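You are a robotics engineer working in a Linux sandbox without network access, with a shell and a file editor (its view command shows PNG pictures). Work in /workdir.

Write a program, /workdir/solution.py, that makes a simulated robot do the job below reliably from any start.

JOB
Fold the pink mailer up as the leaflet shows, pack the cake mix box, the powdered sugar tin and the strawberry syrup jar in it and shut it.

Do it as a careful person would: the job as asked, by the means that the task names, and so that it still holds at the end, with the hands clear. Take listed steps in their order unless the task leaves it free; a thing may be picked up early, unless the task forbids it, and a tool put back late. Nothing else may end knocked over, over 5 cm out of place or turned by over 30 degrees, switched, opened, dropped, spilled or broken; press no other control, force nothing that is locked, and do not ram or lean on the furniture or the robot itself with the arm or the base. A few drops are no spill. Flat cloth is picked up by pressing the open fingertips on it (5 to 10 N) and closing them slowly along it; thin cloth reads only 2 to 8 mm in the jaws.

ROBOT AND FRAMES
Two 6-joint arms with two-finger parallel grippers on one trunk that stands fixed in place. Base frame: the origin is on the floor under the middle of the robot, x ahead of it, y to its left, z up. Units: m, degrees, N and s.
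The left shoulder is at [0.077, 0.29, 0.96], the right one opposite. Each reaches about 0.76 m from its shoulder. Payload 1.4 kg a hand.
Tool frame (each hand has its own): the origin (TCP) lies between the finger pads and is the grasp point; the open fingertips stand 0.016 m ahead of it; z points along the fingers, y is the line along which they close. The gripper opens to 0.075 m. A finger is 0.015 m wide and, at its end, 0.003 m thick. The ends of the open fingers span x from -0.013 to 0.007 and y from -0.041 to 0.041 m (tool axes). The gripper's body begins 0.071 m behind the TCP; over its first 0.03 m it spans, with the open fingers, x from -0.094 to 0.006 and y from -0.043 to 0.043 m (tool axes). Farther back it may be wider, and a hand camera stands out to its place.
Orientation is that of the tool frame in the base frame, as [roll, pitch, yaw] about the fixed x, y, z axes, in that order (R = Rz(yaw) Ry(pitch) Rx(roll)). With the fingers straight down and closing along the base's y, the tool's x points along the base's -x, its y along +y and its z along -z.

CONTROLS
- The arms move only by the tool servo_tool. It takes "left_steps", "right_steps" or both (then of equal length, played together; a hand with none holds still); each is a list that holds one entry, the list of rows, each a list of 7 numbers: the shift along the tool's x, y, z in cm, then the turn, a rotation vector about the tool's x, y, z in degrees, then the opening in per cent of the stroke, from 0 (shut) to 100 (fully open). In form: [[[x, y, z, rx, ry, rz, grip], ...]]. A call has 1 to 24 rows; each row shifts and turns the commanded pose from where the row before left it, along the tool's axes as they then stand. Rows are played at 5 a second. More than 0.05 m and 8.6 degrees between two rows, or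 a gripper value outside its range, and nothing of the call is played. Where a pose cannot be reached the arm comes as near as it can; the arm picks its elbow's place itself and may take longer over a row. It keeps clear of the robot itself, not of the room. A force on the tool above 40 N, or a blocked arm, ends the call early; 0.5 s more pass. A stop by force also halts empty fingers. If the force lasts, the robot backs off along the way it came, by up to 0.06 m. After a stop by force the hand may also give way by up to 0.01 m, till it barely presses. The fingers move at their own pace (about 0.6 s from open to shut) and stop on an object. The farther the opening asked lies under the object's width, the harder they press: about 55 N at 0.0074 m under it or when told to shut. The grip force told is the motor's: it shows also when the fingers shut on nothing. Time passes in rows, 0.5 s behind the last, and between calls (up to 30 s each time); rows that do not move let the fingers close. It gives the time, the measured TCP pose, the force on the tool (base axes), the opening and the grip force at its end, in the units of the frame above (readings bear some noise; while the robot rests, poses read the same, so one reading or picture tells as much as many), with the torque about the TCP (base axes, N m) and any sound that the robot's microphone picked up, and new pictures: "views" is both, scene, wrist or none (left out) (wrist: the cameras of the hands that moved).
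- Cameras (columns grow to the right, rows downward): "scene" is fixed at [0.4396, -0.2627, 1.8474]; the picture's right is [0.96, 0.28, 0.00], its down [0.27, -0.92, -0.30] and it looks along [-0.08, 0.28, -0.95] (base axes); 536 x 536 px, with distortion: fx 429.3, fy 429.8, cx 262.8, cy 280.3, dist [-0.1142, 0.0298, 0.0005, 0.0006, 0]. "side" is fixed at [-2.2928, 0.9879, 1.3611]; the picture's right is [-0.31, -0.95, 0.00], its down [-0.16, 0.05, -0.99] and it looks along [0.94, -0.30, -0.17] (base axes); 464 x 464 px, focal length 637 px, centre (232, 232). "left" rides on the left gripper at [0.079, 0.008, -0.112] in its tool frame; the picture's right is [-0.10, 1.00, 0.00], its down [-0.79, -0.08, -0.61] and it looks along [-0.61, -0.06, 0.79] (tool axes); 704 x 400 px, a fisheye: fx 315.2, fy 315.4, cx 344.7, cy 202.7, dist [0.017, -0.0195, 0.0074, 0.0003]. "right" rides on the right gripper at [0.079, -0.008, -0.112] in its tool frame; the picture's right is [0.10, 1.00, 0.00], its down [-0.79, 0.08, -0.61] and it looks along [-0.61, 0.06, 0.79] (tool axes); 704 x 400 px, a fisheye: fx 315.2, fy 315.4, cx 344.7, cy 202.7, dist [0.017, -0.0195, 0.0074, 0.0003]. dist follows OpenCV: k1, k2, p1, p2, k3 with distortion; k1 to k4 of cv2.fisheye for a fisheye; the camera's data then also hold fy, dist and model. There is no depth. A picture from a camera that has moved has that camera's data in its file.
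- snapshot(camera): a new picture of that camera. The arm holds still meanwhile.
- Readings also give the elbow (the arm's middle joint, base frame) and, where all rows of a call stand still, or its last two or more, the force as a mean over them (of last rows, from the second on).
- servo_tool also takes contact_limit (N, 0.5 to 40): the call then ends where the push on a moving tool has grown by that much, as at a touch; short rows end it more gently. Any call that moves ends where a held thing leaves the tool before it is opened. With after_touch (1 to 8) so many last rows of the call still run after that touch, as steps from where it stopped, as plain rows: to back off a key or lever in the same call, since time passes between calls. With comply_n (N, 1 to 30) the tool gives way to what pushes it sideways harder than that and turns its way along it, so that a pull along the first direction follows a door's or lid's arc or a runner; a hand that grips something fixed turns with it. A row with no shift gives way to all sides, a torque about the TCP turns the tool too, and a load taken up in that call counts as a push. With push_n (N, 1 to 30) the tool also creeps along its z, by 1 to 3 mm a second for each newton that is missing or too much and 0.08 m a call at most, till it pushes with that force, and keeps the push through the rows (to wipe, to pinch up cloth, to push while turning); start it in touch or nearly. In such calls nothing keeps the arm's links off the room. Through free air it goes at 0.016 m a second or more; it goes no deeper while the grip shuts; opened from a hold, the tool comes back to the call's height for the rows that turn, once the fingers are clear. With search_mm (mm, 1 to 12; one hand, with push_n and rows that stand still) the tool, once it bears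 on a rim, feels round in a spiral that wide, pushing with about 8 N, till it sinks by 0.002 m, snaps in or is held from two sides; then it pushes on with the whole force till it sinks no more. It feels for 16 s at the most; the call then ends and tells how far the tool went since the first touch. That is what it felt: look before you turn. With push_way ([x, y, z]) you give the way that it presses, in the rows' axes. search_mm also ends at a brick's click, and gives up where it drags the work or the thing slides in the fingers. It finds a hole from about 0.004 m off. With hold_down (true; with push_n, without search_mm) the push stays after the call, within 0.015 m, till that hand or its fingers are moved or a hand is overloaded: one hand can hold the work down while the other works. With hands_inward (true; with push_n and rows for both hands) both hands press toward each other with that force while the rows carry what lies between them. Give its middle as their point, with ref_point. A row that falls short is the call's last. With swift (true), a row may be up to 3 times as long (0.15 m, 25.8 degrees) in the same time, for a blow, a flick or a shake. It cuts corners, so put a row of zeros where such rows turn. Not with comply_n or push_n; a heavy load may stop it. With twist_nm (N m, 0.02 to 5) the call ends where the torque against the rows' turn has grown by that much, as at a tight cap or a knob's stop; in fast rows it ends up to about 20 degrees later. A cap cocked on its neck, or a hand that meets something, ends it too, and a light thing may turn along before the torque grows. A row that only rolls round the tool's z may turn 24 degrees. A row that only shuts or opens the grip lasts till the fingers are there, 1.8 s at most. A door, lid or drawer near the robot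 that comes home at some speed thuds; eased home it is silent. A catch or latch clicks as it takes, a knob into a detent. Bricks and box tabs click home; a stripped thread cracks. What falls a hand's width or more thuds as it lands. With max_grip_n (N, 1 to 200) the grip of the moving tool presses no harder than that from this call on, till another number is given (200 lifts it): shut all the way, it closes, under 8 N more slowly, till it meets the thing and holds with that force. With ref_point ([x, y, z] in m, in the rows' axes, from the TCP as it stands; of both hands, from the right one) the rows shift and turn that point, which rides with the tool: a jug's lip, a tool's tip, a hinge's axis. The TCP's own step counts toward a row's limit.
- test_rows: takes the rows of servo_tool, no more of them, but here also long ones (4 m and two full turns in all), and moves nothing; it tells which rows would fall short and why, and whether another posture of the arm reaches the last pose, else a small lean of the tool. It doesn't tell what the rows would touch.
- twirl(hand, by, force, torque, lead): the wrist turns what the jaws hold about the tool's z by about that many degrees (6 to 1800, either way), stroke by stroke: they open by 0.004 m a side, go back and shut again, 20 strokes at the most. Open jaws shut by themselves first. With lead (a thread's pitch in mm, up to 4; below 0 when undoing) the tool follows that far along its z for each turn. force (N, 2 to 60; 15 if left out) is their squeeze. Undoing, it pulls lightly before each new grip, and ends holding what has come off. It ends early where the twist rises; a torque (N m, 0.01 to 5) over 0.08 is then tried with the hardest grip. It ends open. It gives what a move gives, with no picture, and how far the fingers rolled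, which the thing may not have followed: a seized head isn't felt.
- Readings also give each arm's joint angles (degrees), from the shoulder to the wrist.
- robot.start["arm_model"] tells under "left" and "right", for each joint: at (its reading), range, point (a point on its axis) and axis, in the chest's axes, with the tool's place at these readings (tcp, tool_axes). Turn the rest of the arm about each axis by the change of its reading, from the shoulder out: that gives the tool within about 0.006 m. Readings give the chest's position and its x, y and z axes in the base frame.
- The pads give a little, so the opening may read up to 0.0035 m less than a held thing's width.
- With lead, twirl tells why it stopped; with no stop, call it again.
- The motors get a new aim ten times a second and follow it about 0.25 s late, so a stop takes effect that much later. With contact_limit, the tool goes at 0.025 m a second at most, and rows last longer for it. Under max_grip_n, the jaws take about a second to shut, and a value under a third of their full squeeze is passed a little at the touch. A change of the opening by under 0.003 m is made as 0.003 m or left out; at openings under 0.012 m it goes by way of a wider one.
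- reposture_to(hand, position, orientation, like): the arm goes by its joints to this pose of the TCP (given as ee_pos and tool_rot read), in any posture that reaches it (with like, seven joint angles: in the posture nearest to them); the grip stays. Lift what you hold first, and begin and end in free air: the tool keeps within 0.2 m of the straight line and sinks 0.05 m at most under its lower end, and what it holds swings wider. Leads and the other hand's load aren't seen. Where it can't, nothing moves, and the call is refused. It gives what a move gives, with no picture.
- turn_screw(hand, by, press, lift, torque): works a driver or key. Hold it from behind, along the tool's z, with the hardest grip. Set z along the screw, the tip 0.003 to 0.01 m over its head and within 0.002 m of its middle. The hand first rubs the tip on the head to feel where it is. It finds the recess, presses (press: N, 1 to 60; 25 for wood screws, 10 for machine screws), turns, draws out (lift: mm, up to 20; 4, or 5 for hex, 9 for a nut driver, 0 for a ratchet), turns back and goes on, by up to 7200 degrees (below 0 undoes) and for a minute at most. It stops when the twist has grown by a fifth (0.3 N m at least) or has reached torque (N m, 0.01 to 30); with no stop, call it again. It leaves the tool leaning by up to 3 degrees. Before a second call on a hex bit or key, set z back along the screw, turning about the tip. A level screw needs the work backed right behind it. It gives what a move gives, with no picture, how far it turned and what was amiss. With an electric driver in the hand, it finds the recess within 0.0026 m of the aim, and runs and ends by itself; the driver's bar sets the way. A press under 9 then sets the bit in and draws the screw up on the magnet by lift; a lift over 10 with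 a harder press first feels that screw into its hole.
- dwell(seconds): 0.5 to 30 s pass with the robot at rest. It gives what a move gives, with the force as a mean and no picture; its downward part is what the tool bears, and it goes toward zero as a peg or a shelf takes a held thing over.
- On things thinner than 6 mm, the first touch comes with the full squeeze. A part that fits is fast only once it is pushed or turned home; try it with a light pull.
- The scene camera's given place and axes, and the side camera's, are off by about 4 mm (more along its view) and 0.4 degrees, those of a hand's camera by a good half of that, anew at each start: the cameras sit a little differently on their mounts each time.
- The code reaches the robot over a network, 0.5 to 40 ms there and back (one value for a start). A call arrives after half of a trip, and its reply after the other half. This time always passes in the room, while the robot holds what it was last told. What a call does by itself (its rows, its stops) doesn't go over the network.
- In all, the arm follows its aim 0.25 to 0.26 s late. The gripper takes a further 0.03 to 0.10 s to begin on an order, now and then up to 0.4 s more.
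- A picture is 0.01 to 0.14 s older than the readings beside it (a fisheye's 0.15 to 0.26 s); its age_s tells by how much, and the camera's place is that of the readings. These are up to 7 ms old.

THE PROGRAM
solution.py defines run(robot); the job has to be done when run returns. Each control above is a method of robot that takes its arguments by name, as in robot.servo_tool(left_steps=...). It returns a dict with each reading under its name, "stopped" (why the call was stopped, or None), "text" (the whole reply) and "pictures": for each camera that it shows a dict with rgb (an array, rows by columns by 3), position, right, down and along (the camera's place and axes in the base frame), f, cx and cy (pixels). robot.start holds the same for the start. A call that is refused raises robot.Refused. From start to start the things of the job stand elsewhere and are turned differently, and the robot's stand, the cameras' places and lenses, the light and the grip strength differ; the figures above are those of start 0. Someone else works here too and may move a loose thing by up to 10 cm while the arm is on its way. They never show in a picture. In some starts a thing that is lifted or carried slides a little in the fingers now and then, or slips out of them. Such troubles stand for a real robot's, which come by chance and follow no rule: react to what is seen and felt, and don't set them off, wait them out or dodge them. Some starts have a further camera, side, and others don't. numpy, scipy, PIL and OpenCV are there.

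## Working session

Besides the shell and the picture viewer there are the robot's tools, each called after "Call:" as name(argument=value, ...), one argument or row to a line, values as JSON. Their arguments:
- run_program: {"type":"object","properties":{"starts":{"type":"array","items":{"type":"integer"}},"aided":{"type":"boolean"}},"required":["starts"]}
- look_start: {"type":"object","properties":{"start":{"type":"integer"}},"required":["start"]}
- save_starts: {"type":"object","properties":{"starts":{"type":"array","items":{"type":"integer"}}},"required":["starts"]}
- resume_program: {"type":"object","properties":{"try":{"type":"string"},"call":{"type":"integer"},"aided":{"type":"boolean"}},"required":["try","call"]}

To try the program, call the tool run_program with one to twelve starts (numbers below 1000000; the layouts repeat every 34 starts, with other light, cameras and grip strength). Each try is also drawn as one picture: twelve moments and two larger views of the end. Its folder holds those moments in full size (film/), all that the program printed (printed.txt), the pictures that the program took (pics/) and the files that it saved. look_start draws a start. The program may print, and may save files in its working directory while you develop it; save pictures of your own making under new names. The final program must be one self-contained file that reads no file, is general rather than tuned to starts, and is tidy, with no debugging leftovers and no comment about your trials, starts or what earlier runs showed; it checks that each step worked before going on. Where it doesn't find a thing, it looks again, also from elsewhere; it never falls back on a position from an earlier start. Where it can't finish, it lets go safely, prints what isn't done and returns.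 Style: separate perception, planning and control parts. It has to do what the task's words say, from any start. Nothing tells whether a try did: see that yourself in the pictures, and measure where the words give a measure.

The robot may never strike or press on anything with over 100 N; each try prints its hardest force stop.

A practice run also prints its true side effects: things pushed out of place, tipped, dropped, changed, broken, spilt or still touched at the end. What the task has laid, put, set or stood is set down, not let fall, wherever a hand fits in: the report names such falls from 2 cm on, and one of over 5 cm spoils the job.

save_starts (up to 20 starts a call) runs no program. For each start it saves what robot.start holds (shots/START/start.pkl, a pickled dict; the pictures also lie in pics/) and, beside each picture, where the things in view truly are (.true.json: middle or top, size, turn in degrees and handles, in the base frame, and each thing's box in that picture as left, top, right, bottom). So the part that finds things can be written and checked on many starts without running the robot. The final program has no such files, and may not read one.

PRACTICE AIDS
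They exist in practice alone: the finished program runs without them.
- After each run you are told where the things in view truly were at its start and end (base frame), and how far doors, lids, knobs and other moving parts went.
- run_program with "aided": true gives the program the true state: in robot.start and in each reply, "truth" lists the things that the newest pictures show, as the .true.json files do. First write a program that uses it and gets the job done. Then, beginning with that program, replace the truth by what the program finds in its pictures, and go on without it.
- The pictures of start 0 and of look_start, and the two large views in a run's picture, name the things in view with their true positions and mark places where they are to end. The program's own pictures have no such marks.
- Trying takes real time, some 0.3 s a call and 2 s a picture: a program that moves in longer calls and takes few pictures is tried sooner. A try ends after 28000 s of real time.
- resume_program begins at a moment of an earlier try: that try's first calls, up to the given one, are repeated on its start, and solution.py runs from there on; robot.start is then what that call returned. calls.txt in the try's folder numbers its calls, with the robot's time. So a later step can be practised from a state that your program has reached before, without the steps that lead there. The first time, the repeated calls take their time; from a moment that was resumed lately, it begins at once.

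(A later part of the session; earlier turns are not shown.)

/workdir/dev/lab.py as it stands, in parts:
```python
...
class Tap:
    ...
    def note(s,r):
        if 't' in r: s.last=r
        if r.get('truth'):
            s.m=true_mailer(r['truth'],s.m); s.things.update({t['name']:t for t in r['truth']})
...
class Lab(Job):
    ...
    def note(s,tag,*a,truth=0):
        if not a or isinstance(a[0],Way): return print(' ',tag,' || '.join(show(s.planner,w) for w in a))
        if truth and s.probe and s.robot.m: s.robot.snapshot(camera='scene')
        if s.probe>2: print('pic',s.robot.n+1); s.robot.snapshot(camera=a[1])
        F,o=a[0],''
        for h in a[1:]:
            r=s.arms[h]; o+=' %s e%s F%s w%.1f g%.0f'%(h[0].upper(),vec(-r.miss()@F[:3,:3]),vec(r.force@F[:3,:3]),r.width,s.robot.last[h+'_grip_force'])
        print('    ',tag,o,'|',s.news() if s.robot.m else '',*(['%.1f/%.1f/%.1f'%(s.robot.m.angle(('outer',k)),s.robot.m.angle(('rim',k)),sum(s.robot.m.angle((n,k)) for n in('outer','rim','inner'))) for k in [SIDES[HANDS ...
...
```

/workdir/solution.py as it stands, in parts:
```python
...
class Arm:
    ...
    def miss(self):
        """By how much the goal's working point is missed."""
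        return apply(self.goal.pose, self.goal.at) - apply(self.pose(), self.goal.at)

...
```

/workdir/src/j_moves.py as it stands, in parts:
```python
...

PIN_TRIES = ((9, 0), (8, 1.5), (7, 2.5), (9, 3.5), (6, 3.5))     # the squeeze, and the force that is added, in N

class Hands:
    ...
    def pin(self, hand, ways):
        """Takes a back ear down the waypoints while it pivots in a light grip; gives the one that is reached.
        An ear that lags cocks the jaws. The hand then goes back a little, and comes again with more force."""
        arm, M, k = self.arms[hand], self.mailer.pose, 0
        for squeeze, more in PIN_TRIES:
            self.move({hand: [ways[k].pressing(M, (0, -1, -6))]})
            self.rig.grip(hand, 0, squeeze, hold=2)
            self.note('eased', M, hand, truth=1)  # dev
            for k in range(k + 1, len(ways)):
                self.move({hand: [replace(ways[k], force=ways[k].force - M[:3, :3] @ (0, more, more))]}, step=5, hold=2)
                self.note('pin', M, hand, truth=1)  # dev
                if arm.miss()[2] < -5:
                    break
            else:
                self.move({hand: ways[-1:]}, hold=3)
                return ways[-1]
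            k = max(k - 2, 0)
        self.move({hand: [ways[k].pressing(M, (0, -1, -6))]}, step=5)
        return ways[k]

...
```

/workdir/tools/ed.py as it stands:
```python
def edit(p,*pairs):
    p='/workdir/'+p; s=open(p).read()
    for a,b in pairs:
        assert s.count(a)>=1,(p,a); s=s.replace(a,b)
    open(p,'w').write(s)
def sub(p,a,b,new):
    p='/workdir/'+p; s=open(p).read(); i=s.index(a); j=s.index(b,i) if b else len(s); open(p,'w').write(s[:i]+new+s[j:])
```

```bash
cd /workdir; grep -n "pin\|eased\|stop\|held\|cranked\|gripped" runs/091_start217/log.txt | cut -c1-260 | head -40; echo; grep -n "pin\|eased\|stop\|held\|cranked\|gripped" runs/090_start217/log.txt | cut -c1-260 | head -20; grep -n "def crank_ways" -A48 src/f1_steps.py
```

```text
5:     gripped  L e(1,1,0) F(1,3,0) w2.2 g57 | l.baea=90
6:     cranked  L e(-5,1,1) F(1,-1,5) w2.2 g57 | M(370,186,-85) ba=67 l.baea=70
7:     eased  L e(-1,0,1) F(0,0,7) w2.4 g19 | 
8:     pin  L e(-1,3,3) F(-2,4,7) w2.7 g21 | 
9:     pin  L e(1,7,7) F(-2,1,9) w3.5 g19 | 
10:     eased  L e(1,-1,1) F(-1,-3,10) w2.7 g6 | 
11:     pin  L e(1,-22,-14) F(-1,3,7) w3.0 g8 | M(361,182,-83) ba=80 l.ou=3
12:     pin  L e(1,-28,-17) F(0,3,5) w3.0 g6 | M(355,180,-84) ba=87
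17:     pin  L e(0,-45,-24) F(-1,-1,10) w3.0 g7 | ba=91 l.ou=4
18:     pin  L e(0,-25,-20) F(0,3,8) w2.7 g7 | l.wi=-2
19:     stop  L e(0,-25,-20) F(-1,1,7) w2.7 g7 | 
20:     held  L e(-1,-24,-20) F(0,0,6) w2.2 g57 | 

5:     gripped  L e(0,1,-1) F(0,1,4) w2.2 g57 | l.baea=90
6:     cranked  L e(-5,-1,1) F(0,-1,4) w2.2 g57 | M(368,186,-84) ba=66 l.baea=69
7:     eased  L e(-1,-1,0) F(0,2,5) w2.7 g12 | 
8:     pin  L e(1,-7,-3) F(0,3,6) w2.7 g10 | ba=76
9:     pin  L e(1,-9,-5) F(0,3,5) w2.7 g11 | ba=84
11:     pin  L e(-2,-16,-10) F(-2,-2,13) w2.7 g10 | ba=92
12:     pin  L e(-1,-8,-5) F(0,4,7) w2.7 g10 | 
13:     stop  L e(-1,-8,-5) F(-2,4,6) w2.7 g10 | 
14:     held  L e(-1,-8,-5) F(-1,4,7) w2.2 g58 | 
174:def crank_ways(mailer, side, spot, lean, stroke, back, splay, ahead, stop=92):
175-    """Jaws that take a standing back ear at `spot`. They first turn with it, so that the back wall rises
176-    by `stroke` while the mailer slides `ahead`, and then press it down to its stop while it pivots between
177-    them and the hand leans `back`. The ear is splayed, to keep the fingers off the front ear."""
178-    name, M, first = ('back ear', side), mailer.pose, mailer.angle('back')
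179-    ear = mailer.bent({name: 90}).frames()[name]
180-    point = apply(inverse(M) @ ear, (side * spot[0], spot[1], CARD / 2))
181-    start = way(M, point, -90, (0, lean), CARD, angles={name: 90, 'back': first}, touch=(name,))
182-    pad = np.array([-4, 0, 8])
183-
184-    def turned(wall, part, slip=0.0):
185-        angles, carry = {name: 90 - part * splay, 'back': wall}, shift(*part * ahead * M[:3, 1])
186-        pose = carry @ mailer.bent(angles).frames()[name] @ inverse(ear) @ start.pose @ about(ry(slip), pad)
187-        return replace(start, pose=pose, angles=angles, carry=carry)
188-
189-    rise = []
190-    for t in np.linspace(0, 1, 5):
191-        w = turned(first + t * stroke, t)
192-        rise.append(w.pressing(M, np.array([0, min(ahead / 8, 3), -6]) * (t > 0), apply(inverse(w.pose) @ w.carry @ M, (side * 90, 5, 0))))
193-    rest = stop - first - stroke
194-    press = [turned(stop - rest + t * rest, 1, t * rest + t * t * back).pressing(M, (0, -2, -11), pad) for t in np.linspace(0, 1, 5)]
195-    out = 22 * cos(min(mailer.angle(name), 90))
196-    opened = replace(start, width=40 + 2 * out).moved(M, x=side * out)
197-    return [opened.moved(M, y=-25, z=45), opened] + rise + press
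198-
199-
200-def crank_side(mailer):
201-    """The side of the ear by which the back wall is raised: that toward which the mailer lies or points."""
202-    return -1 if mailer.pose[1, 3] + 3 * wrap(heading(mailer.pose) + 90) > 0 else 1
203-
204-
205-def crank_plan(planner, ahead):
206-    side = crank_side(planner.mailer)
207-    return planner.best([Option(0.03 * max(60 - lean - end, 0) + 0.005 * (back + splay - 18), HANDS[side > 0], crank_ways,
208-                                side, (149, 101), lean, lean + end, back, splay, ahead)
209-                         for lean, end, back, splay in product(range(-6, 25, 3), (48, 45, 42), (0, 4, 8), (18, 23))])
210-
211-
212-def roll_ways(mailer, side, along, camera, lean, tilt, radius=26):
213-    """Shut fingers lift a side by its edge. Then the jaws part, and the inner finger rolls it over the
214-    ears and closes it against the outer one. It pushes close to the rim, so that the rim takes its share of
215-    the bend; to slide there, it lets the side spring back a little."""
216-    outer, rim, inner = ('outer', side), ('rim', side), ('inner', side)
217-    E, first, start = mailer.crease(outer), mailer.angle(outer), mailer.angle(inner) + mailer.angle(rim)
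218-    touch = (outer, rim, inner)
219-    finger = -1 if camera == 0 else 1
220-
221-    def state(wall, top):
222-        share = max(np.interp(top - min(start, 20), [0, 24, 100, 170], [0, 12, 80, 85]), mailer.angle(rim))
```

```bash
cd /workdir && cat src/k_job.py && cat src/i_control.py
```

```text
# ---------------------------------------------------------------------------------------------
# The job
# ---------------------------------------------------------------------------------------------

# How a side may be left by a roll: the angles of its outer wall, rim and inner wall.
SIDE_STATES = [(90, 78, 100), (52, 33, 78), (48, 20, 48), (38, 5, 27), (3, 0, 19)]
# How the lid and its flap may be left by a try at shutting.
LID_STATES = [(90, 90), (57, 70), (33, 60), (3, 35), (3, 70)]


class Job(Hands):
    """The steps of the job. Each is checked by a look, and tried again if it did not work."""

    def steps(self):
        return ([('finding the things', self.get_bearings)] +
                [('creasing a side', self.fold, ('inner', side)) for side in SIDES] +
                [('raising the front wall', self.fold, 'front')] +
                [(f'folding a {ear} in', self.fold, (ear, side)) for ear in ('back ear', 'front ear') for side in SIDES] +
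                [('raising the back wall', self.raise_back)] +
                [('rolling a side in', self.lock_side)] * len(SIDES) +
                [('packing the goods', self.pack)] * len(GOODS) +
                [('folding a wing', self.fold, ('wing', side)) for side in SIDES] +
                [('shutting the lid', self.close), ('putting the board back', self.put_board_back)])

    def work(self, first=0):
        steps = self.steps()
        for k, (title, step, *args) in list(enumerate(steps))[first:]:
            self.made, self.shunned = [], []
            self.begin(k, step, args)  # dev
            try:
                step(*args)
            except Exception as trouble:
                print(traceback.format_exc()[-600:] if not isinstance(trouble, Trouble) else '', end='')  # dev
                print(f'Stopped: {trouble}. Not done:', ', '.join(dict.fromkeys(name for name, *_ in steps[k:])))
                break
            print(f"{self.rig.reply['t']:.0f} s: done with {title}", *[move.__name__ for move in self.made], sep=', ')
        self.clear_away()

    def clear_away(self):
        self.withdraw(HANDS)
        try:
            self.go({hand: replace(PARKED[hand], width=OPEN) for hand in HANDS})
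        except Trouble as trouble:
            print(f'The arms stay where they are: {trouble}')

    def whim_for(self, move):
        return 0 if move in (self.drag, self.carry) else min(0.12 * self.made.count(move), 0.36)

    def attempt(self, move, *args):
        """Makes a move, in another way if this step has made it before; if it breaks off, the hands withdraw."""
        Option.whim = self.whim_for(move)
        self.made.append(move)
        try:
            return move(*args)
        except Trouble as trouble:
            print(f"{self.rig.reply['t']:.0f} s: {move.__name__} broke off: {trouble}")
            self.shunned += [place_of(self.mailer.pose)] * isinstance(trouble, Barred)
            self.withdraw()
        finally:
            Option.whim = 0
            self.eyes.pushed(6, 2.5, 1)

    def get_bearings(self):
        """Looks round from high up, and then at the blank from many sides, which shows the arms' errors."""
        views = [self.eyes.view(hand, self.rig.robot.start['pictures'][hand]) for hand in HANDS]
        seen = self.eyes.discover(views)
        for toward, pitch in ((0, 15), (45, 20), (-45, 20)):
            R = rz(toward) @ ry(-pitch) @ DOWN
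            self.go({hand: Way(frame(R, (310, 220 * side + toward, 990)), OPEN) for hand, side in zip(HANDS, SIDES)})
            views += [self.eyes.view(hand) for hand in HANDS]
            seen = (seen and self.eyes.follow(views[-2:])) or self.eyes.discover(views[-2:])
        self.survey() if seen else self.sweep_for_blank()
        self.eyes.take_stock(views)
        for swing, pitch, roll, far in ((30, -10, 12, 290), (-35, 15, -15, 270), (-15, -15, 17, 250), (45, 20, -8, 270)):
            views += self.watch(self.mailer.pose[:3, 3], spread=80, swing=swing, pitch=pitch, roll=roll, far=far)
            self.eyes.follow(views[-2:])
        self.eyes.tracker.anchor()
        self.eyes.take_stock(views)
        for target in ((600, -200), (650, 300), (450, -450), (700, 0)):
            if 'board' not in [block.name for block in self.planner.blocks]:
                views += self.watch(np.array([*target, TABLE]), pitch=20, far=420)
                self.eyes.take_stock(views)
        self.view_board(40)
        self.eyes.mark_table()
        self.home = self.planner.block('board').pose

    def sweep_for_blank(self):
        for target in product((330, 480), (0, 200, -200)):
            if self.eyes.discover(self.watch(np.array([*target, TABLE]), far=450)):
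                return
        raise Trouble('the mailer is not to be seen')

    def stand(self, stage):
        """Slides the mailer to where the arms can do a stage of the job, with the board out of its way."""
        target = choose_stand(self.planner, stage, self.shunned)
        if target is None:
            return
        enough = stage_value(self.planner.supposing(mailer=replace(self.mailer, pose=target)), stage, self.planner.floor) - 0.1
        misses = [np.inf] * 2
        for _ in range(8):
            miss = max(np.divide(apart(self.mailer.pose, target), (7, 2.2)))
            if miss < 1 or miss > 0.8 * misses[-2] or (miss < 3.5 and stage_value(self.planner, stage, enough) > enough):
                return
            self.note('stand %s %s %.2f' % (stage, vec(place_of(target)), enough))  # dev
            by = clearing_shift(self.planner, target)
            if by is None:
                misses.append(miss)
                stop = next_stop(self.planner, target)
                by_wall = self.eyes.tracker.locked or (self.made.count(self.carry) < 3 and carry_plan(self.planner.supposing(floor=0.15), stop).options)
                self.attempt(self.carry if by_wall else self.drag, stop)
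                self.survey()
            else:
                self.shift_board(by)

    def shift_board(self, by):
        self.attempt(self.shove, by)
        self.view_board(np.linalg.norm(by))

    def view_board(self, reach):
        """Finds the board and the goods on it anew; gives the names of the goods that are not known."""
        board = self.planner.block('board')
        elsewhere = [b.name for b in self.planner.blocks if b not in riders(self.planner)]
        views, sought = self.locate(board, reach), [good for good in GOODS if good.name not in elsewhere]
        for swing, pitch in ((30, 10), (-30, 25), (None, None)):
            sought = self.eyes.find_goods(sought, views)
            if not sought or swing is None:
                return [good.name for good in sought]
            views = self.glance(board.pose[:3, 3], swing, pitch, 380)

    def put_board_back(self):
        for _ in range(3):
            by = (self.home - self.planner.block('board').pose)[:3, 3]
            if np.linalg.norm(by) > 25:
                self.shift_board(by)

    def fold(self, name):
        """Folds a panel till it is seen to rest far enough up."""
        stage, crush = kind(name), 22
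        for _ in range(8):
            angle = self.mailer.angle(name)
            if angle >= LEAST[stage]:
                return
            if angle < LIFTED and self.made.count(self.pinch_lift) >= 2:
                self.shunned.append(place_of(self.mailer.pose))
            self.stand('box' if stage == 'wing' else stage)
            if stage in ('wing', 'front ear'):
                self.attempt(self.wing if stage == 'wing' else self.front_ear, name[1])
            elif stage == 'inner' or angle < LIFTED:
                self.attempt(self.pinch_lift, name)
            elif stage == 'front':
                self.attempt(self.scoop, name, crush)
                crush = min(crush + 3, 30)
            else:
                self.attempt(self.scoop, name)
            self.survey(name)
        if self.mailer.angle(name) < LEAST[stage] - 3:
            raise Trouble(f'the {stage} does not stay folded')

    def raise_back(self):
        for _ in range(3):
            if not self.planner.keeper:
                self.stand('crank')
                self.attempt(self.crank)
            if self.planner.keeper:
                self.attempt(self.tilt_back, 87)
            self.survey('back')
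            if self.planner.keeper and 85 < self.mailer.angle('back') < 89:
                return
        if not self.planner.keeper or not 83 < self.mailer.angle('back') < 91:
            raise Trouble('the back wall does not stand')

    def lock_side(self):
        """Rolls a side over its two ears till its tabs have clicked into their slots, or it stands all the same."""
        locked = [side for side in SIDES if ('outer', side) in self.eyes.tracker.locked]
        side = -locked[0] if locked else SIDES[HANDS.index(self.planner.keeper)]
        creases, ear, clicks = [(name, side) for name in ('outer', 'rim', 'inner')], ('back ear', side), self.rig.clicks
        for _ in range(6):
            if locked and self.planner.keeper != HANDS[side < 0]:
                self.attempt(self.take_over, -side)
                self.survey(ear)
            if locked:
                self.stand('box')
            rolled = self.mailer.angle(creases[0]) > 80 and sum(map(self.mailer.angle, creases)) > 245
            if rolled and self.made.count(self.reseat) == 2:
                break
            for last in (105, 112, 120):
                if not rolled and self.mailer.angle(ear) < LEAST['back ear']:
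                    self.attempt(self.back_ear, side, last)
                    self.survey(ear)
            self.attempt(self.reseat if rolled else self.roll, side)
            if self.rig.clicks - clicks >= 2:
                break
            self.withdraw()
            views = self.watch(apply(self.mailer.pose, (side * 90, 0, 40)))
            self.eyes.decide(views, [dict(zip(creases, angles)) for angles in SIDE_STATES])
            self.survey()
        else:
            raise Trouble('the tabs of a side do not click in')
        self.eyes.tracker.lock(creases + [('front ear', side), ear] + ['front'] * len(locked))
        if locked:
            self.withdraw(HANDS)
            self.survey()

    def pack(self):
        """Packs the nearest good that is not yet in the box. One that is hard to take is first turned or brought nearer."""
        if not any(block.packed is not None for block in self.planner.blocks):
            self.view_board(30)
        loose = [self.planner.block(good.name) for good in GOODS if self.planner.block(good.name).packed is None]
        good = min(loose, key=lambda g: min(np.linalg.norm(g.pose[:3, 3] - MOUNT[hand]) for hand in HANDS))
        self.locate(good)
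        for _ in range(10):
            Option.whim = self.whim_for(self.transfer)
            move, *args = packing_move(self.planner, good)
            if move == 'shift':
                self.shift_board(*args)
            else:
                self.attempt(self.nudge if move == 'turn' else self.transfer, good, *args)
            if self.in_box(good):
                return self.straighten(good)
        raise Trouble(f'the {good.name} could not be packed')

    def straighten(self, good):
        for _ in range(2):
            if misplaced(self.planner, good):
                self.attempt(self.adjust, good)
                if not self.in_box(good):
                    raise Trouble(f'the {good.name} is no longer in the box')

    def in_box(self, good):
        """Looks where a good has got to, and tells whether it is in the box."""
        good.packed = None
        near = np.linalg.norm((good.pose - self.mailer.pose)[:3, 3]) < 130
        if not near or self.eyes.find(good, self.survey(), 18, 15) <= SURE:
            try:
                self.locate(good)
            except Trouble:
                if not self.mailer.holds(good):
                    raise
                print(f'The {good.name} was let go in the box and is seen nowhere else; it is taken to be in there')
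        if self.mailer.holds(good):
            good.packed = inverse(self.mailer.pose) @ good.pose
        return good.packed is not None

    def locate(self, block, reach=30):
        """Finds a thing anew, from other sides and farther round if need be. Gives the views that show it."""
        for swing, pitch, far, more in ((0, 20, 300, 0), (0, 15, 380, 100), (30, 25, 400, 130), (-30, 5, 450, 220)):
            views = self.glance(block.pose[:3, 3], swing, pitch, far + block.size[0] / 3)
            if views and self.eyes.find(block, views, reach + more, 30 if block.name == 'board' else 90) > SURE:
                if block.name != 'board' and abs((rest := self.resting(block.pose))[2, 3] - block.pose[2, 3]) > 1:
                    block.pose = rest
                    self.eyes.find(block, views, 25, 10)
                return views
        raise Trouble(f'the {block.name} is not to be seen')

    def close(self):
        for _ in range(4):
            self.stand('box')
            self.attempt(self.shut)
            views = self.watch(apply(self.mailer.pose, (0, 0, 70)))
            self.eyes.decide(views, [dict(lid=lid, flap=flap) for lid, flap in LID_STATES])
            if self.mailer.angle('lid') > 76 and self.eyes.follow(views):
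                return
            self.survey('lid', 'flap')
            if self.mailer.angle('lid') < 15:
                for side in SIDES:
                    self.fold(('wing', side))
        raise Trouble('the lid does not stay shut')


def run(robot):
    Job(Rig(robot)).work()
# ---------------------------------------------------------------------------------------------
# Control
# ---------------------------------------------------------------------------------------------

STIFFNESS = np.array([80, 80, 80, 10, 10, 10.]) * 1000      # N mm for each radian
BACKLASH = np.radians([.2, .12, .07, .08, .15, .04])
FRICTION = np.radians([.39, .5, .4, .85, .72, .8])
SAG = np.radians([0, -.15, -.2, 0, 0, 0])
MAX_ROWS, ROW = 24, (49, 8.5)
MAX_DODGES, DODGE = 4, 4        # so often a path may give way to the robot's own body, by so many mm


class Stopped(Trouble):
    """A move ended before its last row."""


class Barred(Stopped):
    """A move was ended before a row that the arms could not have followed."""


def read_pose(reply, hand):
    R = Rotation.from_euler('xyz', reply[hand + '_tool_rot'], degrees=True).as_matrix()
    return frame(R, np.array(reply[hand + '_ee_pos']) * 1000)


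class Arm:
    """One arm: its readings, what it was last told, and the errors between readings and truth."""

    def __init__(self, hand, reply):
        self.hand = hand
        self.errors = np.zeros(15)          # joint offsets, shift of the base, shift and turn of the camera
        self.command = read_pose(reply, hand)
        self.sense = np.zeros(6)            # the way in which each joint last moved
        self.trim = np.zeros(6)
        self.holding = False                # while it is, the jaws are told to shut
        self.load = np.zeros((0, 3))        # points on what it carries, in the tool frame
        self.weight = 0.0
        self.astray = False                 # whether the robot's command may differ from `command`
        self.read(reply)
        self.goal = Way(self.pose(), self.width)

    @property
    def offsets(self):
        return self.errors[:6]

    @property
    def base_error(self):
        return self.errors[6:9]

    def read(self, reply):
        self.q = joints_for(self.hand, read_pose(reply, self.hand))[0]
        self.force = np.array(reply[self.hand + '_force'])
        self.width = reply[self.hand + '_gripper_width'] * 1000
        lag = joints_for(self.hand, self.command)[0] - self.q
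        self.slack = BACKLASH * np.clip(1.5 * lag / self.friction(self.q), -1, 1)

    def pose_at(self, q, errors=None):
        errors = self.errors if errors is None else errors
        return shift(*errors[6:9]) @ forward(self.hand, q + errors[:6])

    def pose(self):
        """Where the tool truly is."""
        return self.pose_at(self.q - self.slack)

    def recalibrate(self, errors):
        """Takes on a new estimate of the errors; the arm's goal stays where it truly is."""
        q = self.joints(self.goal.pose)[0]
        self.errors = errors.copy()
        self.goal = replace(self.goal, pose=self.pose_at(q))

    def joints(self, pose):
        """The readings at which the tool truly has this pose, and their room to the limits."""
        q, room = joints_for(self.hand, shift(*-self.base_error) @ pose)
        q = q - self.offsets
        return q, min(room + 3, room_of(q))

    def friction(self, q, torques=0.0):
        """How far each joint trails its command; that grows with the load that it bears."""
        return FRICTION + 0.13 * np.abs(weight_torques(self.hand, q) - torques) / STIFFNESS

    def torques(self, q, w):
        """What the joints must add to press as the waypoint asks and to bear the load."""
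        force = w.force + (0, 0, self.weight)
        return jacobian(self.hand, q + self.offsets).T @ np.r_[force, np.cross(w.pose[:3, :3] @ w.at, w.force)]

    def aim(self, w):
        """The command that leads to a waypoint, led on by the joints' friction and by the force to be applied."""
        q = self.joints(w.pose)[0]
        sense = np.clip(self.sense + (q - self.joints(self.goal.pose)[0]) / np.radians(.15), -1, 1)
        self.trim[sense * self.sense <= 0] = 0
        self.sense, self.goal = sense, w
        torques = self.torques(q, w)
        lead = sense * (self.friction(q, torques) + BACKLASH) + SAG + self.trim + torques / STIFFNESS
        return forward(self.hand, np.clip(q + lead, LOW, HIGH))

    def rows(self, target, count):
        """So many rows that take the command to the target."""
        opening = 0 if self.holding else np.clip(self.goal.width / OPEN * 100, 0, 100)
        poses = [blend(self.command, target, t) for t in np.linspace(0, 1, count + 1)]
        steps = [inverse(a) @ b for a, b in zip(poses, poses[1:])]
        self.command = target
        return [[round(float(v), 5) for v in (*step[:3, 3] / 10, *turn_vector(step[:3, :3]), opening)] for step in steps]

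    def miss(self):
        """By how much the goal's working point is missed."""
        return apply(self.goal.pose, self.goal.at) - apply(self.pose(), self.goal.at)

    def busy(self):
        """Whether it holds or presses on something."""
        return self.holding or self.goal.force.any()

    def give(self):
        """By how many mm the working point sinks for each newton."""
        J = jacobian(self.hand, self.q)
        rise = J[2] + np.cross(J[3:].T, self.goal.pose[:3, :3] @ self.goal.at)[:, 2]
        return rise / STIFFNESS @ rise

    def lean_into_error(self):
        """Sets the lead of each joint that stands off its goal so that the next row takes it there."""
        error = self.joints(self.goal.pose)[0] - (self.q - self.slack)
        off = np.abs(error) > np.radians([.12, .12, .15, .25, .25, .4])
        short = off & (error * self.sense > 0.9 * np.abs(error))
        self.trim[short] += np.clip(0.8 * error[short], -.015, .015)
        self.trim[off & ~short] = 0
        self.sense[off] = np.sign(error[off])

    def memory(self):
        return self.command, self.goal, self.sense.copy(), self.trim.copy()

    def recall(self, memory):
        self.command, self.goal, self.sense, self.trim = memory

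    def restart(self, command):
        """Goes on from where the arm is, after a move that was not played to its end."""
        self.command, self.sense, self.trim = command, np.zeros(6), np.zeros(6)
        self.goal = Way(self.pose(), self.goal.width)


class Rig:
    """Moves the arms along waypoints."""

    def __init__(self, robot):
        self.robot = robot
        self.reply = robot.start
        self.arms = {hand: Arm(hand, self.reply) for hand in HANDS}
        self.clicks = 0

    def move(self, paths, step=15, hold=0, carrying=False, **options):
        """Plays paths (hand -> waypoints) together, in rows of `step` mm, then `hold` rows at rest. Rows that the
        arms could not follow are never sent: the path gives way a little there, or else the move ends before them."""
        ways = {hand: w + w[-1:] * hold for hand, w in self._divide(paths, step).items()}
        done, count, dodges = 0, len(next(iter(ways.values()))), 0
        while done < count:
            before = {hand: self.arms[hand].memory() for hand in ways}
            steps, served = self._rows(ways, done, count)
            short = re.findall(r'(?m)^(left|right).*?\(row (\d+): (.*)', self._call('test_rows', **steps)['text'])
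            if short:
                for hand, memory in before.items():
                    self.arms[hand].recall(memory)
                hand, row, cause = min(short, key=lambda s: int(s[1]))
                k, dodges = served[int(row) - 1], dodges + 1
                if dodges > MAX_DODGES:
                    count = k - 1
                else:
                    away = shift(*DODGE * self._escape(hand, {h: w[k] for h, w in ways.items()}, cause))
                    ways[hand][k:] = [replace(w, pose=away @ w.pose) for w in ways[hand][k:]]
                continue
            try:
                self._take(self._call('servo_tool', **steps, **options), paths)
                done = served[-1] + 1
            except self.robot.Refused as refusal:
                for hand, memory in before.items():
                    self.arms[hand].recall(memory)
                raise Barred(str(refusal)) from refusal
            except Stopped as stop:
                # Card that springs off a finger is told like a lost load.
                let_go = re.search(r'row (\d+).*left the tool', str(stop))
                if carrying or not let_go:
                    raise
                done = served[np.clip(int(let_go[1]) - 1, 0, len(served) - 1)]
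        if dodges > MAX_DODGES:
            raise Barred('a pose is out of reach')

    def _escape(self, hand, goals, cause):
        """The direction in which a hand's goal gains the most of the room that it lacks."""
        w, other = goals[hand], self.arms[OTHER[hand]]
        beside = [Stance(other, goals.get(other.hand, other.goal))]

        def room(by):
            stance = Stance(self.arms[hand], replace(w, pose=shift(*by) @ w.pose))
            return arms_gap([stance], beside) if 'other arm' in cause else stance.body_room() if 'body' in cause else stance.room

        return unit(np.array([room(by) - room(-by) for by in 4 * np.eye(3)]))

    def _call(self, control, **arguments):
        reply = getattr(self.robot, control)(**arguments)
        self.clicks += sum(line.count('click') for line in reply['text'].splitlines() if line.startswith('heard'))
        return reply

    def _rows(self, ways, first, count):
        """The rows of one call from waypoint `first` on, and the waypoint that each row serves."""
        rows, served = {hand: [] for hand in ways}, []
        for k in range(first, count):
            if len(served) > MAX_ROWS - 4:
                break
            aims = {hand: self.arms[hand].aim(path[k]) for hand, path in ways.items()}
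            parts = int(max(max(np.divide(apart(self.arms[hand].command, aim), ROW)) for hand, aim in aims.items())) + 1
            for hand, aim in aims.items():
                rows[hand] += self.arms[hand].rows(aim, parts)
            served += [k] * parts
        return {hand + '_steps': [r] for hand, r in rows.items()}, served

    def steer(self, hand, ways, beside, most=3.5, **options):
        """Takes a hand that works against card through the waypoints one by one, and makes up by up to
        `most` N for the height that it misses. `beside` gives the other hand's path for each waypoint."""
        arm, extra = self.arms[hand], 0.0
        for w in ways:
            self.move({hand: [replace(w, force=w.force + (0, 0, extra))], **beside(w)}, **options)
            miss = arm.miss()
            if miss[2] < -14 or np.linalg.norm(miss) > 28:
                raise Trouble('a hand is caught on something')
            extra = np.clip(extra + 0.6 * miss[2] / arm.give(), -most, most)
            self.trace(hand, [extra])  # dev

    def _divide(self, paths, step):
        paths = {hand: [self.arms[hand].goal] + list(ways) for hand, ways in paths.items()}
        count = max(map(len, paths.values()))
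        paths = {hand: ways + ways[-1:] * (count - len(ways)) for hand, ways in paths.items()}
        progress = [0]
        for k in range(count - 1):
            spans = [(*apart(w[k].pose, w[k + 1].pose), np.linalg.norm(w[k].force - w[k + 1].force)) for w in paths.values()]
            progress.append(progress[-1] + max((np.array(spans) / (step, min(0.3 * step, 6.5), 3)).max(), 1e-3))
        marks = np.linspace(0, progress[-1], int(np.ceil(progress[-1])) + 1)[1:]
        places = [(min(int(p), count - 2), p) for p in np.interp(marks, progress, range(count))]
        return {hand: [blend_ways(w[k], w[k + 1], p - k) for k, p in places] for hand, w in paths.items()}

    def _take(self, reply, hands):
        self.reply = reply
        for arm in self.arms.values():
            arm.read(reply)
        if reply['stopped'] or 'short' in reply['text']:
            for hand in hands:
                self.arms[hand].restart(read_pose(reply, hand))
                self.arms[hand].astray = True
            raise Stopped(reply['stopped'] or 'a pose could not be reached')

    def realign(self, hand):
        """In free air, tells an arm its command outright, if a stop has left it in doubt or the arm is far off its goal."""
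        arm = self.arms[hand]
        if arm.astray or max(np.divide(apart(arm.pose(), arm.goal.pose), (15, 4))) > 1:
            print('REALIGN', hand, arm.astray, vec(apart(arm.pose(), arm.goal.pose)))  # dev
            try:
                turned = Rotation.from_matrix(arm.command[:3, :3]).as_euler('xyz', degrees=True)
                reply = self._call('reposture_to', hand=hand, position=(arm.command[:3, 3] / 1000).tolist(), orientation=turned.tolist(),
                                   like=list(self.reply[hand + '_joint angles']))
            except self.robot.Refused:
                return
            arm.astray = False
            self._take(reply, [hand])

    def picture(self, hand):
        return self._call('snapshot', camera=hand)['pictures'][hand]

    def settle(self, hands, within=1.5, tries=3):
        """Works off what friction leaves between the hands and their goals."""
        for _ in range(tries):
            off = [hand for hand in hands if np.linalg.norm(self.arms[hand].miss()) > within]
            if not off:
                return
            for hand in off:
                self.arms[hand].lean_into_error()
            self.move({hand: [self.arms[hand].goal] for hand in off}, hold=1)

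    def relax(self, hand):
        """Takes the force off a hand, and then tells it to stay just where it is."""
        arm = self.arms[hand]
        if arm.goal.force.any():
            self.move({hand: [arm.goal.moved(arm.goal.pose)]})
        arm.restart(arm.command)
        self.move({hand: [arm.goal]})

    def grip(self, hand, width, force=200, hold=0):
        """Sets the jaws and leaves the arm as it is; gives the width that they reach. They open only on an arm that does not press."""
        arm = self.arms[hand]
        if width and arm.holding and (arm.goal.force.any() or apart(arm.command, read_pose(self.reply, hand))[1] > 2.2):
            self.relax(hand)
        arm.holding, arm.goal = width == 0, replace(arm.goal, width=width)
        arm.load, arm.weight = np.zeros((0, 3)), 0.0
        try:
            self.move({hand: [arm.goal]}, hold=hold, max_grip_n=force)
        except Stopped:
            self.move({hand: [arm.goal]}, hold=hold, max_grip_n=force)
        for _ in range(3):
            if self.reply[hand + '_grip_force'] > 0.5 * min(force, 40) or abs(arm.width - width) < 2.5:
                break
            self.move({hand: [arm.goal]}, hold=1)
        if arm.holding:
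            arm.goal = replace(arm.goal, width=arm.width)
        return arm.width
```

```bash
cd /workdir && PYTHONPATH=tools python3 - <<'E'
from ed import *
edit('src/j_moves.py',
("PIN_TRIES = ((9, 0), (8, 1.5), (7, 2.5), (9, 3.5), (6, 3.5))     # the squeeze, and the force that is added, in N",
 "PIN_TRIES = ((9, 0), (9, 1), (9, 2.5), (8, 2.5), (8, 4))        # the squeeze, and the pull that is added, in N"),
("""An ear that lags cocks the jaws. The hand then goes back a little, and comes again with more force.\"\"\"""",
 """An ear that lags cocks the jaws. The hand then goes back a little, and pulls harder till the ear runs again.\"\"\""""),
("""M[:3, :3] @ (0, more, more))]}, step=5, hold=2)
                self.note('pin', M, hand, truth=1)  # dev
                if arm.miss()[2] < -5:
                    break
""","""M[:3, :3] @ (0, more, more / 3))]}, step=5, hold=2)
                self.note('pin', M, hand, truth=1)  # dev
                if arm.miss()[2] < -5:
                    break
                more *= arm.miss()[2] < 4
"""))
E
tools/exp "'088_start217',413,stop=9,probe=1,pre='globals()[\"PIN_TRIES\"]=((18,0),)+PIN_TRIES[1:]'"; cat solution.py; grep -n "cranked\|eased\|stop \|held" runs/088_start*/log.txt | cut -c1-200
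```

```text
import os; os.environ['OMP_NUM_THREADS']=os.environ['OPENBLAS_NUM_THREADS']='1'
import sys; sys.path.insert(0,'/workdir/dev')
from lab import *
def run(robot): Lab(robot,'088_start217',413,stop=9,probe=1,pre='globals()["PIN_TRIES"]=((18,0),)+PIN_TRIES[1:]').play()
runs/088_start189/log.txt:34:!! 113.1 row 9 (right hand): the held thing left the tool
runs/088_start189/log.txt:98:     cranked  L e(-8,6,-5) F(0,-2,5) w2 | M(416,159,-92) ba=60 l.baea=70
runs/088_start189/log.txt:99:     stop  L e(-4,-5,-10) F(0,0,13) w3 | M(411,160,-91) ba=92
runs/088_start189/log.txt:100:     held  L e(-4,-5,-10) F(-2,-1,16) w2 | 
runs/088_start189/log.txt:122:!! 506.3 row 8 (right hand): the held thing left the tool
runs/088_start189/log.txt:154:!! 608.5 row 6 (left hand): the held thing left the tool
runs/088_start191/log.txt:84:     cranked  L e(-6,4,-1) F(0,-2,6) w2 | M(406,116,-90) ba=58 l.baea=69
runs/088_start191/log.txt:85:     stop  L e(-3,-12,-7) F(0,0,14) w3 | M(401,117,-89) ba=92
runs/088_start191/log.txt:86:     held  L e(-3,-12,-7) F(-1,-2,15) w2 | 
runs/088_start192/log.txt:86:     cranked  L e(-4,4,0) F(-1,-2,6) w2 | M(411,130,-101) ba=52 l.baea=69
runs/088_start192/log.txt:87:     stop  L e(1,16,18) F(-1,-1,15) w7 | M(407,130,-100) ba=60
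runs/088_start192/log.txt:88:     held  L e(7,15,19) F(0,-1,14) w2 | M(379,171,-124) ba=63 l.baea=91
runs/088_start197/log.txt:24:!! 68.0 row 8 (left hand): the held thing left the tool
runs/088_start210/log.txt:30:!! 123.9 row 8 (left hand): the held thing left the tool
runs/088_start210/log.txt:100:     cranked  L e(-1,6,4) F(-1,-2,7) w2 | M(376,217,-99) ba=54 l.baea=74
runs/088_start210/log.txt:101:     stop  L e(-2,-14,-9) F(-1,2,6) w3 | ba=92 l.frea=99 l.baea=77
runs/088_start210/log.txt:102:     held  L e(-2,-14,-9) F(-1,1,6) w2 | 
runs/088_start210/log.txt:124:!! 535.0 row 7 (right hand): the held thing left the tool
runs/088_start210/log.txt:153:!! 609.7 row 8 (left hand): the held thing left the tool
runs/088_start211/log.txt:34:!! 118.0 row 9 (left hand): the held thing left the tool
runs/088_start211/log.txt:89:     cranked  L e(0,2,1) F(0,-3,8) w2 | M(404,182,-75) ba=58 l.baea=67
runs/088_start211/log.txt:90:     stop  L e(-1,-18,-12) F(0,1,12) w3 | M(399,180,-74) ba=92
runs/088_start211/log.txt:91:     held  L e(-2,-18,-12) F(-1,0,12) w2 | 
runs/088_start211/log.txt:113:!! 448.0 row 8 (right hand): the held thing left the tool
runs/088_start211/log.txt:142:!! 522.5 row 7 (left hand): the held thing left the tool
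runs/088_start213/log.txt:26:!! 91.9 row 8 (left hand): the held thing left the tool
runs/088_start213/log.txt:87:     cranked  L e(-5,8,3) F(2,-1,6) w2 | M(382,224,-96) ba=50 l.baea=73
runs/088_start213/log.txt:88:     stop  L e(-2,-13,-11) F(1,2,5) w3 | ba=92 l.frea=94 l.baea=76
runs/088_start213/log.txt:89:     held  L e(-2,-13,-11) F(-1,0,6) w2 | 
runs/088_start213/log.txt:111:!! 485.7 row 8 (right hand): the held thing left the tool
runs/088_start213/log.txt:140:!! 559.8 row 7 (left hand): the held thing left the tool
runs/088_start213/log.txt:192:!! 790.7 row 21 (right hand): the held thing left the tool
runs/088_start213/log.txt:193:791 s: transfer broke off: stopped in row 21 (right hand): the held thing left the tool; the commanded pose is now the measured one
runs/088_start217/log.txt:75:!! 338.7 row 9 (left hand): the held thing left the tool
runs/088_start217/log.txt:101:     cranked  L e(-4,12,7) F(0,-1,4) w2 | M(373,188,-86) ba=65 l.baea=71
runs/088_start217/log.txt:102:     stop  L e(1,14,18) F(-4,-4,20) w5 | ba=70 l.baea=74
runs/088_start217/log.txt:103:     held  L e(6,14,18) F(-2,-1,17) w2 | M(359,199,-97) l.baea=83
runs/088_start218/log.txt:29:!! 102.0 row 9 (left hand): the held thing left the tool
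runs/088_start218/log.txt:83:     cranked  L e(-6,3,-3) F(-1,-2,6) w2 | M(400,157,-90) ba=60 l.baea=69
runs/088_start218/log.txt:84:     stop  L e(-2,-14,-8) F(0,1,12) w3 | M(391,156,-90) ba=92
runs/088_start218/log.txt:85:     held  L e(-2,-14,-8) F(0,1,12) w2 | 
runs/088_start218/log.txt:107:!! 452.9 row 8 (right hand): the held thing left the tool
runs/088_start218/log.txt:112:!! 470.4 row 8 (right hand): the held thing left the tool
runs/088_start218/log.txt:142:!! 540.5 row 8 (left hand): the held thing left the tool
runs/088_start227/log.txt:40:!! 143.9 row 9 (left hand): the held thing left the tool
runs/088_start227/log.txt:73:!! 328.5 row 9 (left hand): the held thing left the tool
runs/088_start227/log.txt:94:     cranked  L e(-4,4,-2) F(1,-1,4) w2 | M(407,116,-87) ba=60 l.baea=68
runs/088_start227/log.txt:95:     stop  L e(-3,-10,-6) F(-1,0,14) w3 | M(403,116,-86) ba=92
runs/088_start227/log.txt:96:     held  L e(-3,-9,-6) F(-1,-1,15) w2 | 
runs/088_start227/log.txt:117:!! 485.5 row 8 (right hand): the held thing left the tool
runs/088_start227/log.txt:122:!! 503.1 row 7 (right hand): the held thing left the tool
runs/088_start227/log.txt:154:!! 596.1 row 7 (left hand): the held thing left the tool
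runs/088_start227/log.txt:169:!! 638.5 row 3 (right hand): the held thing left the tool
runs/088_start227/log.txt:170:638 s: transfer broke off: stopped in row 3 (right hand): the held thing left the tool; the commanded pose is now the measured one
runs/088_start227/log.txt:209:!! 826.5 row 3 (right hand): the held thing left the tool
runs/088_start227/log.txt:210:826 s: transfer broke off: stopped in row 3 (right hand): the held thing left the tool; the commanded pose is now the measured one
runs/088_start228/log.txt:39:!! 150.1 row 8 (left hand): the held thing left the tool
runs/088_start228/log.txt:84:     cranked  L e(-4,7,3) F(1,-2,6) w2 | M(389,102,-93) ba=56 l.baea=71
runs/088_start228/log.txt:85:     stop  L e(-2,-8,-6) F(0,-1,14) w3 | ba=92
runs/088_start228/log.txt:86:     held  L e(-2,-8,-6) F(-1,-1,14) w2 | 
runs/088_start228/log.txt:108:!! 447.6 row 8 (right hand): the held thing left the tool
runs/088_start228/log.txt:137:!! 525.3 row 7 (left hand): the held thing left the tool
runs/088_start229/log.txt:47:!! 149.8 row 8 (left hand): the held thing left the tool
runs/088_start229/log.txt:54:!! 179.6 row 8 (left hand): the held thing left the tool
runs/088_start229/log.txt:125:     cranked  L e(-7,6,0) F(-1,-1,5) w2 | M(388,156,-91) ba=54 l.baea=70
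runs/088_start229/log.txt:126:     stop  L e(-2,-10,-7) F(-1,3,10) w3 | M(383,156,-91) ba=92
runs/088_start229/log.txt:127:     held  L e(-2,-10,-7) F(0,1,10) w2 | 
runs/088_start229/log.txt:149:!! 559.1 row 8 (right hand): the held thing left the tool
runs/088_start229/log.txt:179:!! 643.8 row 8 (left hand): the held thing left the tool
```

Call:
resume_program(
  try="088_start217",
  call=413,
  aided=true,
)

```text
start 217: the program ran to its end; ended at 457 s after 45 calls; force stops 0; side effects: kit box left back ear is still touched; picture: runs/093_start217/film.png
truly, at the start (base frame, m): pink mailer middle [0.332, 0.172, 0.741], turned -31.0 degrees; cake mix box middle [0.543, -0.098, 0.766], turned 128.0 degrees; pink mailer inside top [0.334, 0.175, 0.743], turned -31.0 degrees; powdered sugar tin middle [0.625, -0.059, 0.766], turned 113.0 degrees; strawberry syrup jar middle [0.676, 0.014, 0.773], turned 125.0 degrees; pink mailer back wall middle [0.386, 0.26, 0.741], turned to -0.0 degrees (shut 90.0, open 0.0); pink mailer front wall middle [0.279, 0.084, 0.741], turned to 0.0 degrees (shut 90.0, open 0.0); pink mailer right outer wall middle [0.456, 0.096, 0.741], turned to 0.0 degrees (shut 90.0, open 0.0); pink mailer right back ear middle [0.5, 0.188, 0.741], turned to 0.0 degrees (shut 90.0, open 0.0); pink mailer right front ear middle [0.395, 0.014, 0.741], turned to -0.0 degrees (shut 90.0, open 0.0); pink mailer right wall top middle [0.49, 0.075, 0.741], turned to 0.0 degrees (shut 90.0, open 0.0); pink mailer left outer wall middle [0.208, 0.247, 0.741], turned to 0.0 degrees (shut 90.0, open 0.0); pink mailer left back ear middle [0.27, 0.329, 0.741], turned to 0.0 degrees (shut 90.0, open 0.0); pink mailer left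 front ear middle [0.164, 0.155, 0.741], turned to -0.0 degrees (shut 90.0, open 0.0); pink mailer lid middle [0.439, 0.346, 0.741], turned to 0.0 degrees (shut 90.0, open 0.0); pink mailer right inner wall middle [0.524, 0.055, 0.741], turned to 0.0 degrees (shut 90.0, open 0.0)
truly, at the end (base frame, m): pink mailer middle [0.363, 0.181, 0.741], turned -84.0 degrees; cake mix box middle [0.543, -0.098, 0.766], turned 128.0 degrees; pink mailer inside top [0.367, 0.182, 0.743], turned -84.0 degrees; powdered sugar tin middle [0.625, -0.059, 0.766], turned 113.0 degrees; strawberry syrup jar middle [0.676, 0.014, 0.773], turned 125.0 degrees; pink mailer left back ear middle [0.391, 0.301, 0.779], turned to 67.7 degrees (shut 90.0, open 0.0); pink mailer left outer wall middle [0.347, 0.326, 0.742], turned to 0.2 degrees (shut 90.0, open 0.0); pink mailer left front ear middle [0.313, 0.282, 0.779], turned to 90.0 degrees (shut 90.0, open 0.0); pink mailer left wall top middle [0.343, 0.365, 0.742], turned to 0.0 degrees (shut 90.0, open 0.0); pink mailer left inner wall middle [0.339, 0.402, 0.754], turned to 20.0 degrees (shut 90.0, open 0.0); pink mailer left lid wing middle [0.426, 0.313, 0.88], turned to 0.1 degrees (shut 90.0, open 0.0); pink mailer back wall middle [0.432, 0.189, 0.778], turned to 85.9 degrees (shut 90.0, open 0.0); pink mailer right lid wing middle [0.452, 0.066, 0.88], turned to 0.0 degrees (shut 90.0, open 0.0); pink mailer front wall middle [0.294, 0.174, 0.778], turned to 85.3 degrees (shut 90.0, open 0.0); pink mailer right front ear middle [0.335, 0.074, 0.779], turned to 91.0 degrees (shut 90.0, open 0.0); pink mailer lid middle [0.439, 0.19, 0.879], turned to -0.5 degrees (shut 90.0, open 0.0)
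truly, parts that move: pink mailer back wall turns from 90 (shut) to 0 (open) degrees: -0 at the start, -0 to 92 on the way, 85.9 at the end; pink mailer front wall turns from 90 (shut) to 0 (open) degrees: 0 at the start, 0 to 85.3 on the way, 85.3 at the end; pink mailer right outer wall turns from 90 (shut) to 0 (open) degrees: 0 at the start, 0 to 0 on the way, 0 at the end; pink mailer right back ear turns from 90 (shut) to 0 (open) degrees: 0 at the start, 0 to 90.9 on the way, 90.9 at the end; pink mailer right front ear turns from 90 (shut) to 0 (open) degrees: -0 at the start, -0 to 91.3 on the way, 91 at the end; pink mailer right wall top turns from 90 (shut) to 0 (open) degrees: 0 at the start, 0 to 0.1 on the way, 0.1 at the end; pink mailer left outer wall turns from 90 (shut) to 0 (open) degrees: 0 at the start, 0 to 1.2 on the way, 0.2 at the end; pink mailer left back ear turns from 90 (shut) to 0 (open) degrees: 0 at the start, 0 to 89.7 on the way, 67.7 at the end
```

```bash
cd /workdir && cut -c1-200 runs/093_start217/log.txt | head -30; cp /tmp/sol_087.py solution.py
```

```text
resume 425.9 /st_425.9.pkl step 8
== 8 raise_back[] t=426 call 413 cpu 0
 -413  crankL 0.06 (-106,102,44) cam-90 lean(0,24)
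   071  d(-1,-7,-1) | M(328,174,-82) fr=85 r.frea=91 r.baea=91 r.in=19 l.frea=90 l.baea=88 l.in=20
     gripped  L e(1,0,0) F(-1,0,4) w2.2 g58 | l.baea=90
     cranked  L e(-4,0,0) F(1,-1,5) w2.2 g57 | M(369,184,-84) ba=67 l.baea=69
     eased  L e(0,-2,0) F(0,2,6) w2.4 g20 | 
     pin  L e(1,-3,0) F(0,3,8) w2.7 g20 | ba=70
     pin  L e(0,-4,0) F(-1,2,8) w2.7 g20 | ba=76
!? 447.8 l (row 1: the arm would meet the robot's body; short by 0.007 m and 2.0 degrees; no cle
     pin  L e(-1,-15,-8) F(-2,0,10) w2.7 g20 | ba=91
     pin  L e(-1,-8,-4) F(-1,4,6) w2.4 g19 | M(365,183,-85)
     stop  L e(-1,-8,-4) F(0,4,6) w2.4 g19 | 
     held  L e(-1,-8,-4) F(-1,3,6) w2.2 g57 | 
 -452   072  c(-15,-3,-2) | ba=86
456 s: done with raising the back wall, crank, tilt_back
== 9 lock_side[] t=456 call 457 cpu 6
END t=456 M(363,181,-83.6) ba=86 fr=85 r.baea=91 r.frea=91 l.baea=68 l.frea=90 r.in=19 l.in=20
```

```bash
cd /workdir; tools/exp "stop=99,probe=1"; cat solution.py
```

```text
import os; os.environ['OMP_NUM_THREADS']=os.environ['OPENBLAS_NUM_THREADS']='1'
import sys; sys.path.insert(0,'/workdir/dev')
from lab import *
def run(robot): Lab(robot,stop=99,probe=1).play()
```

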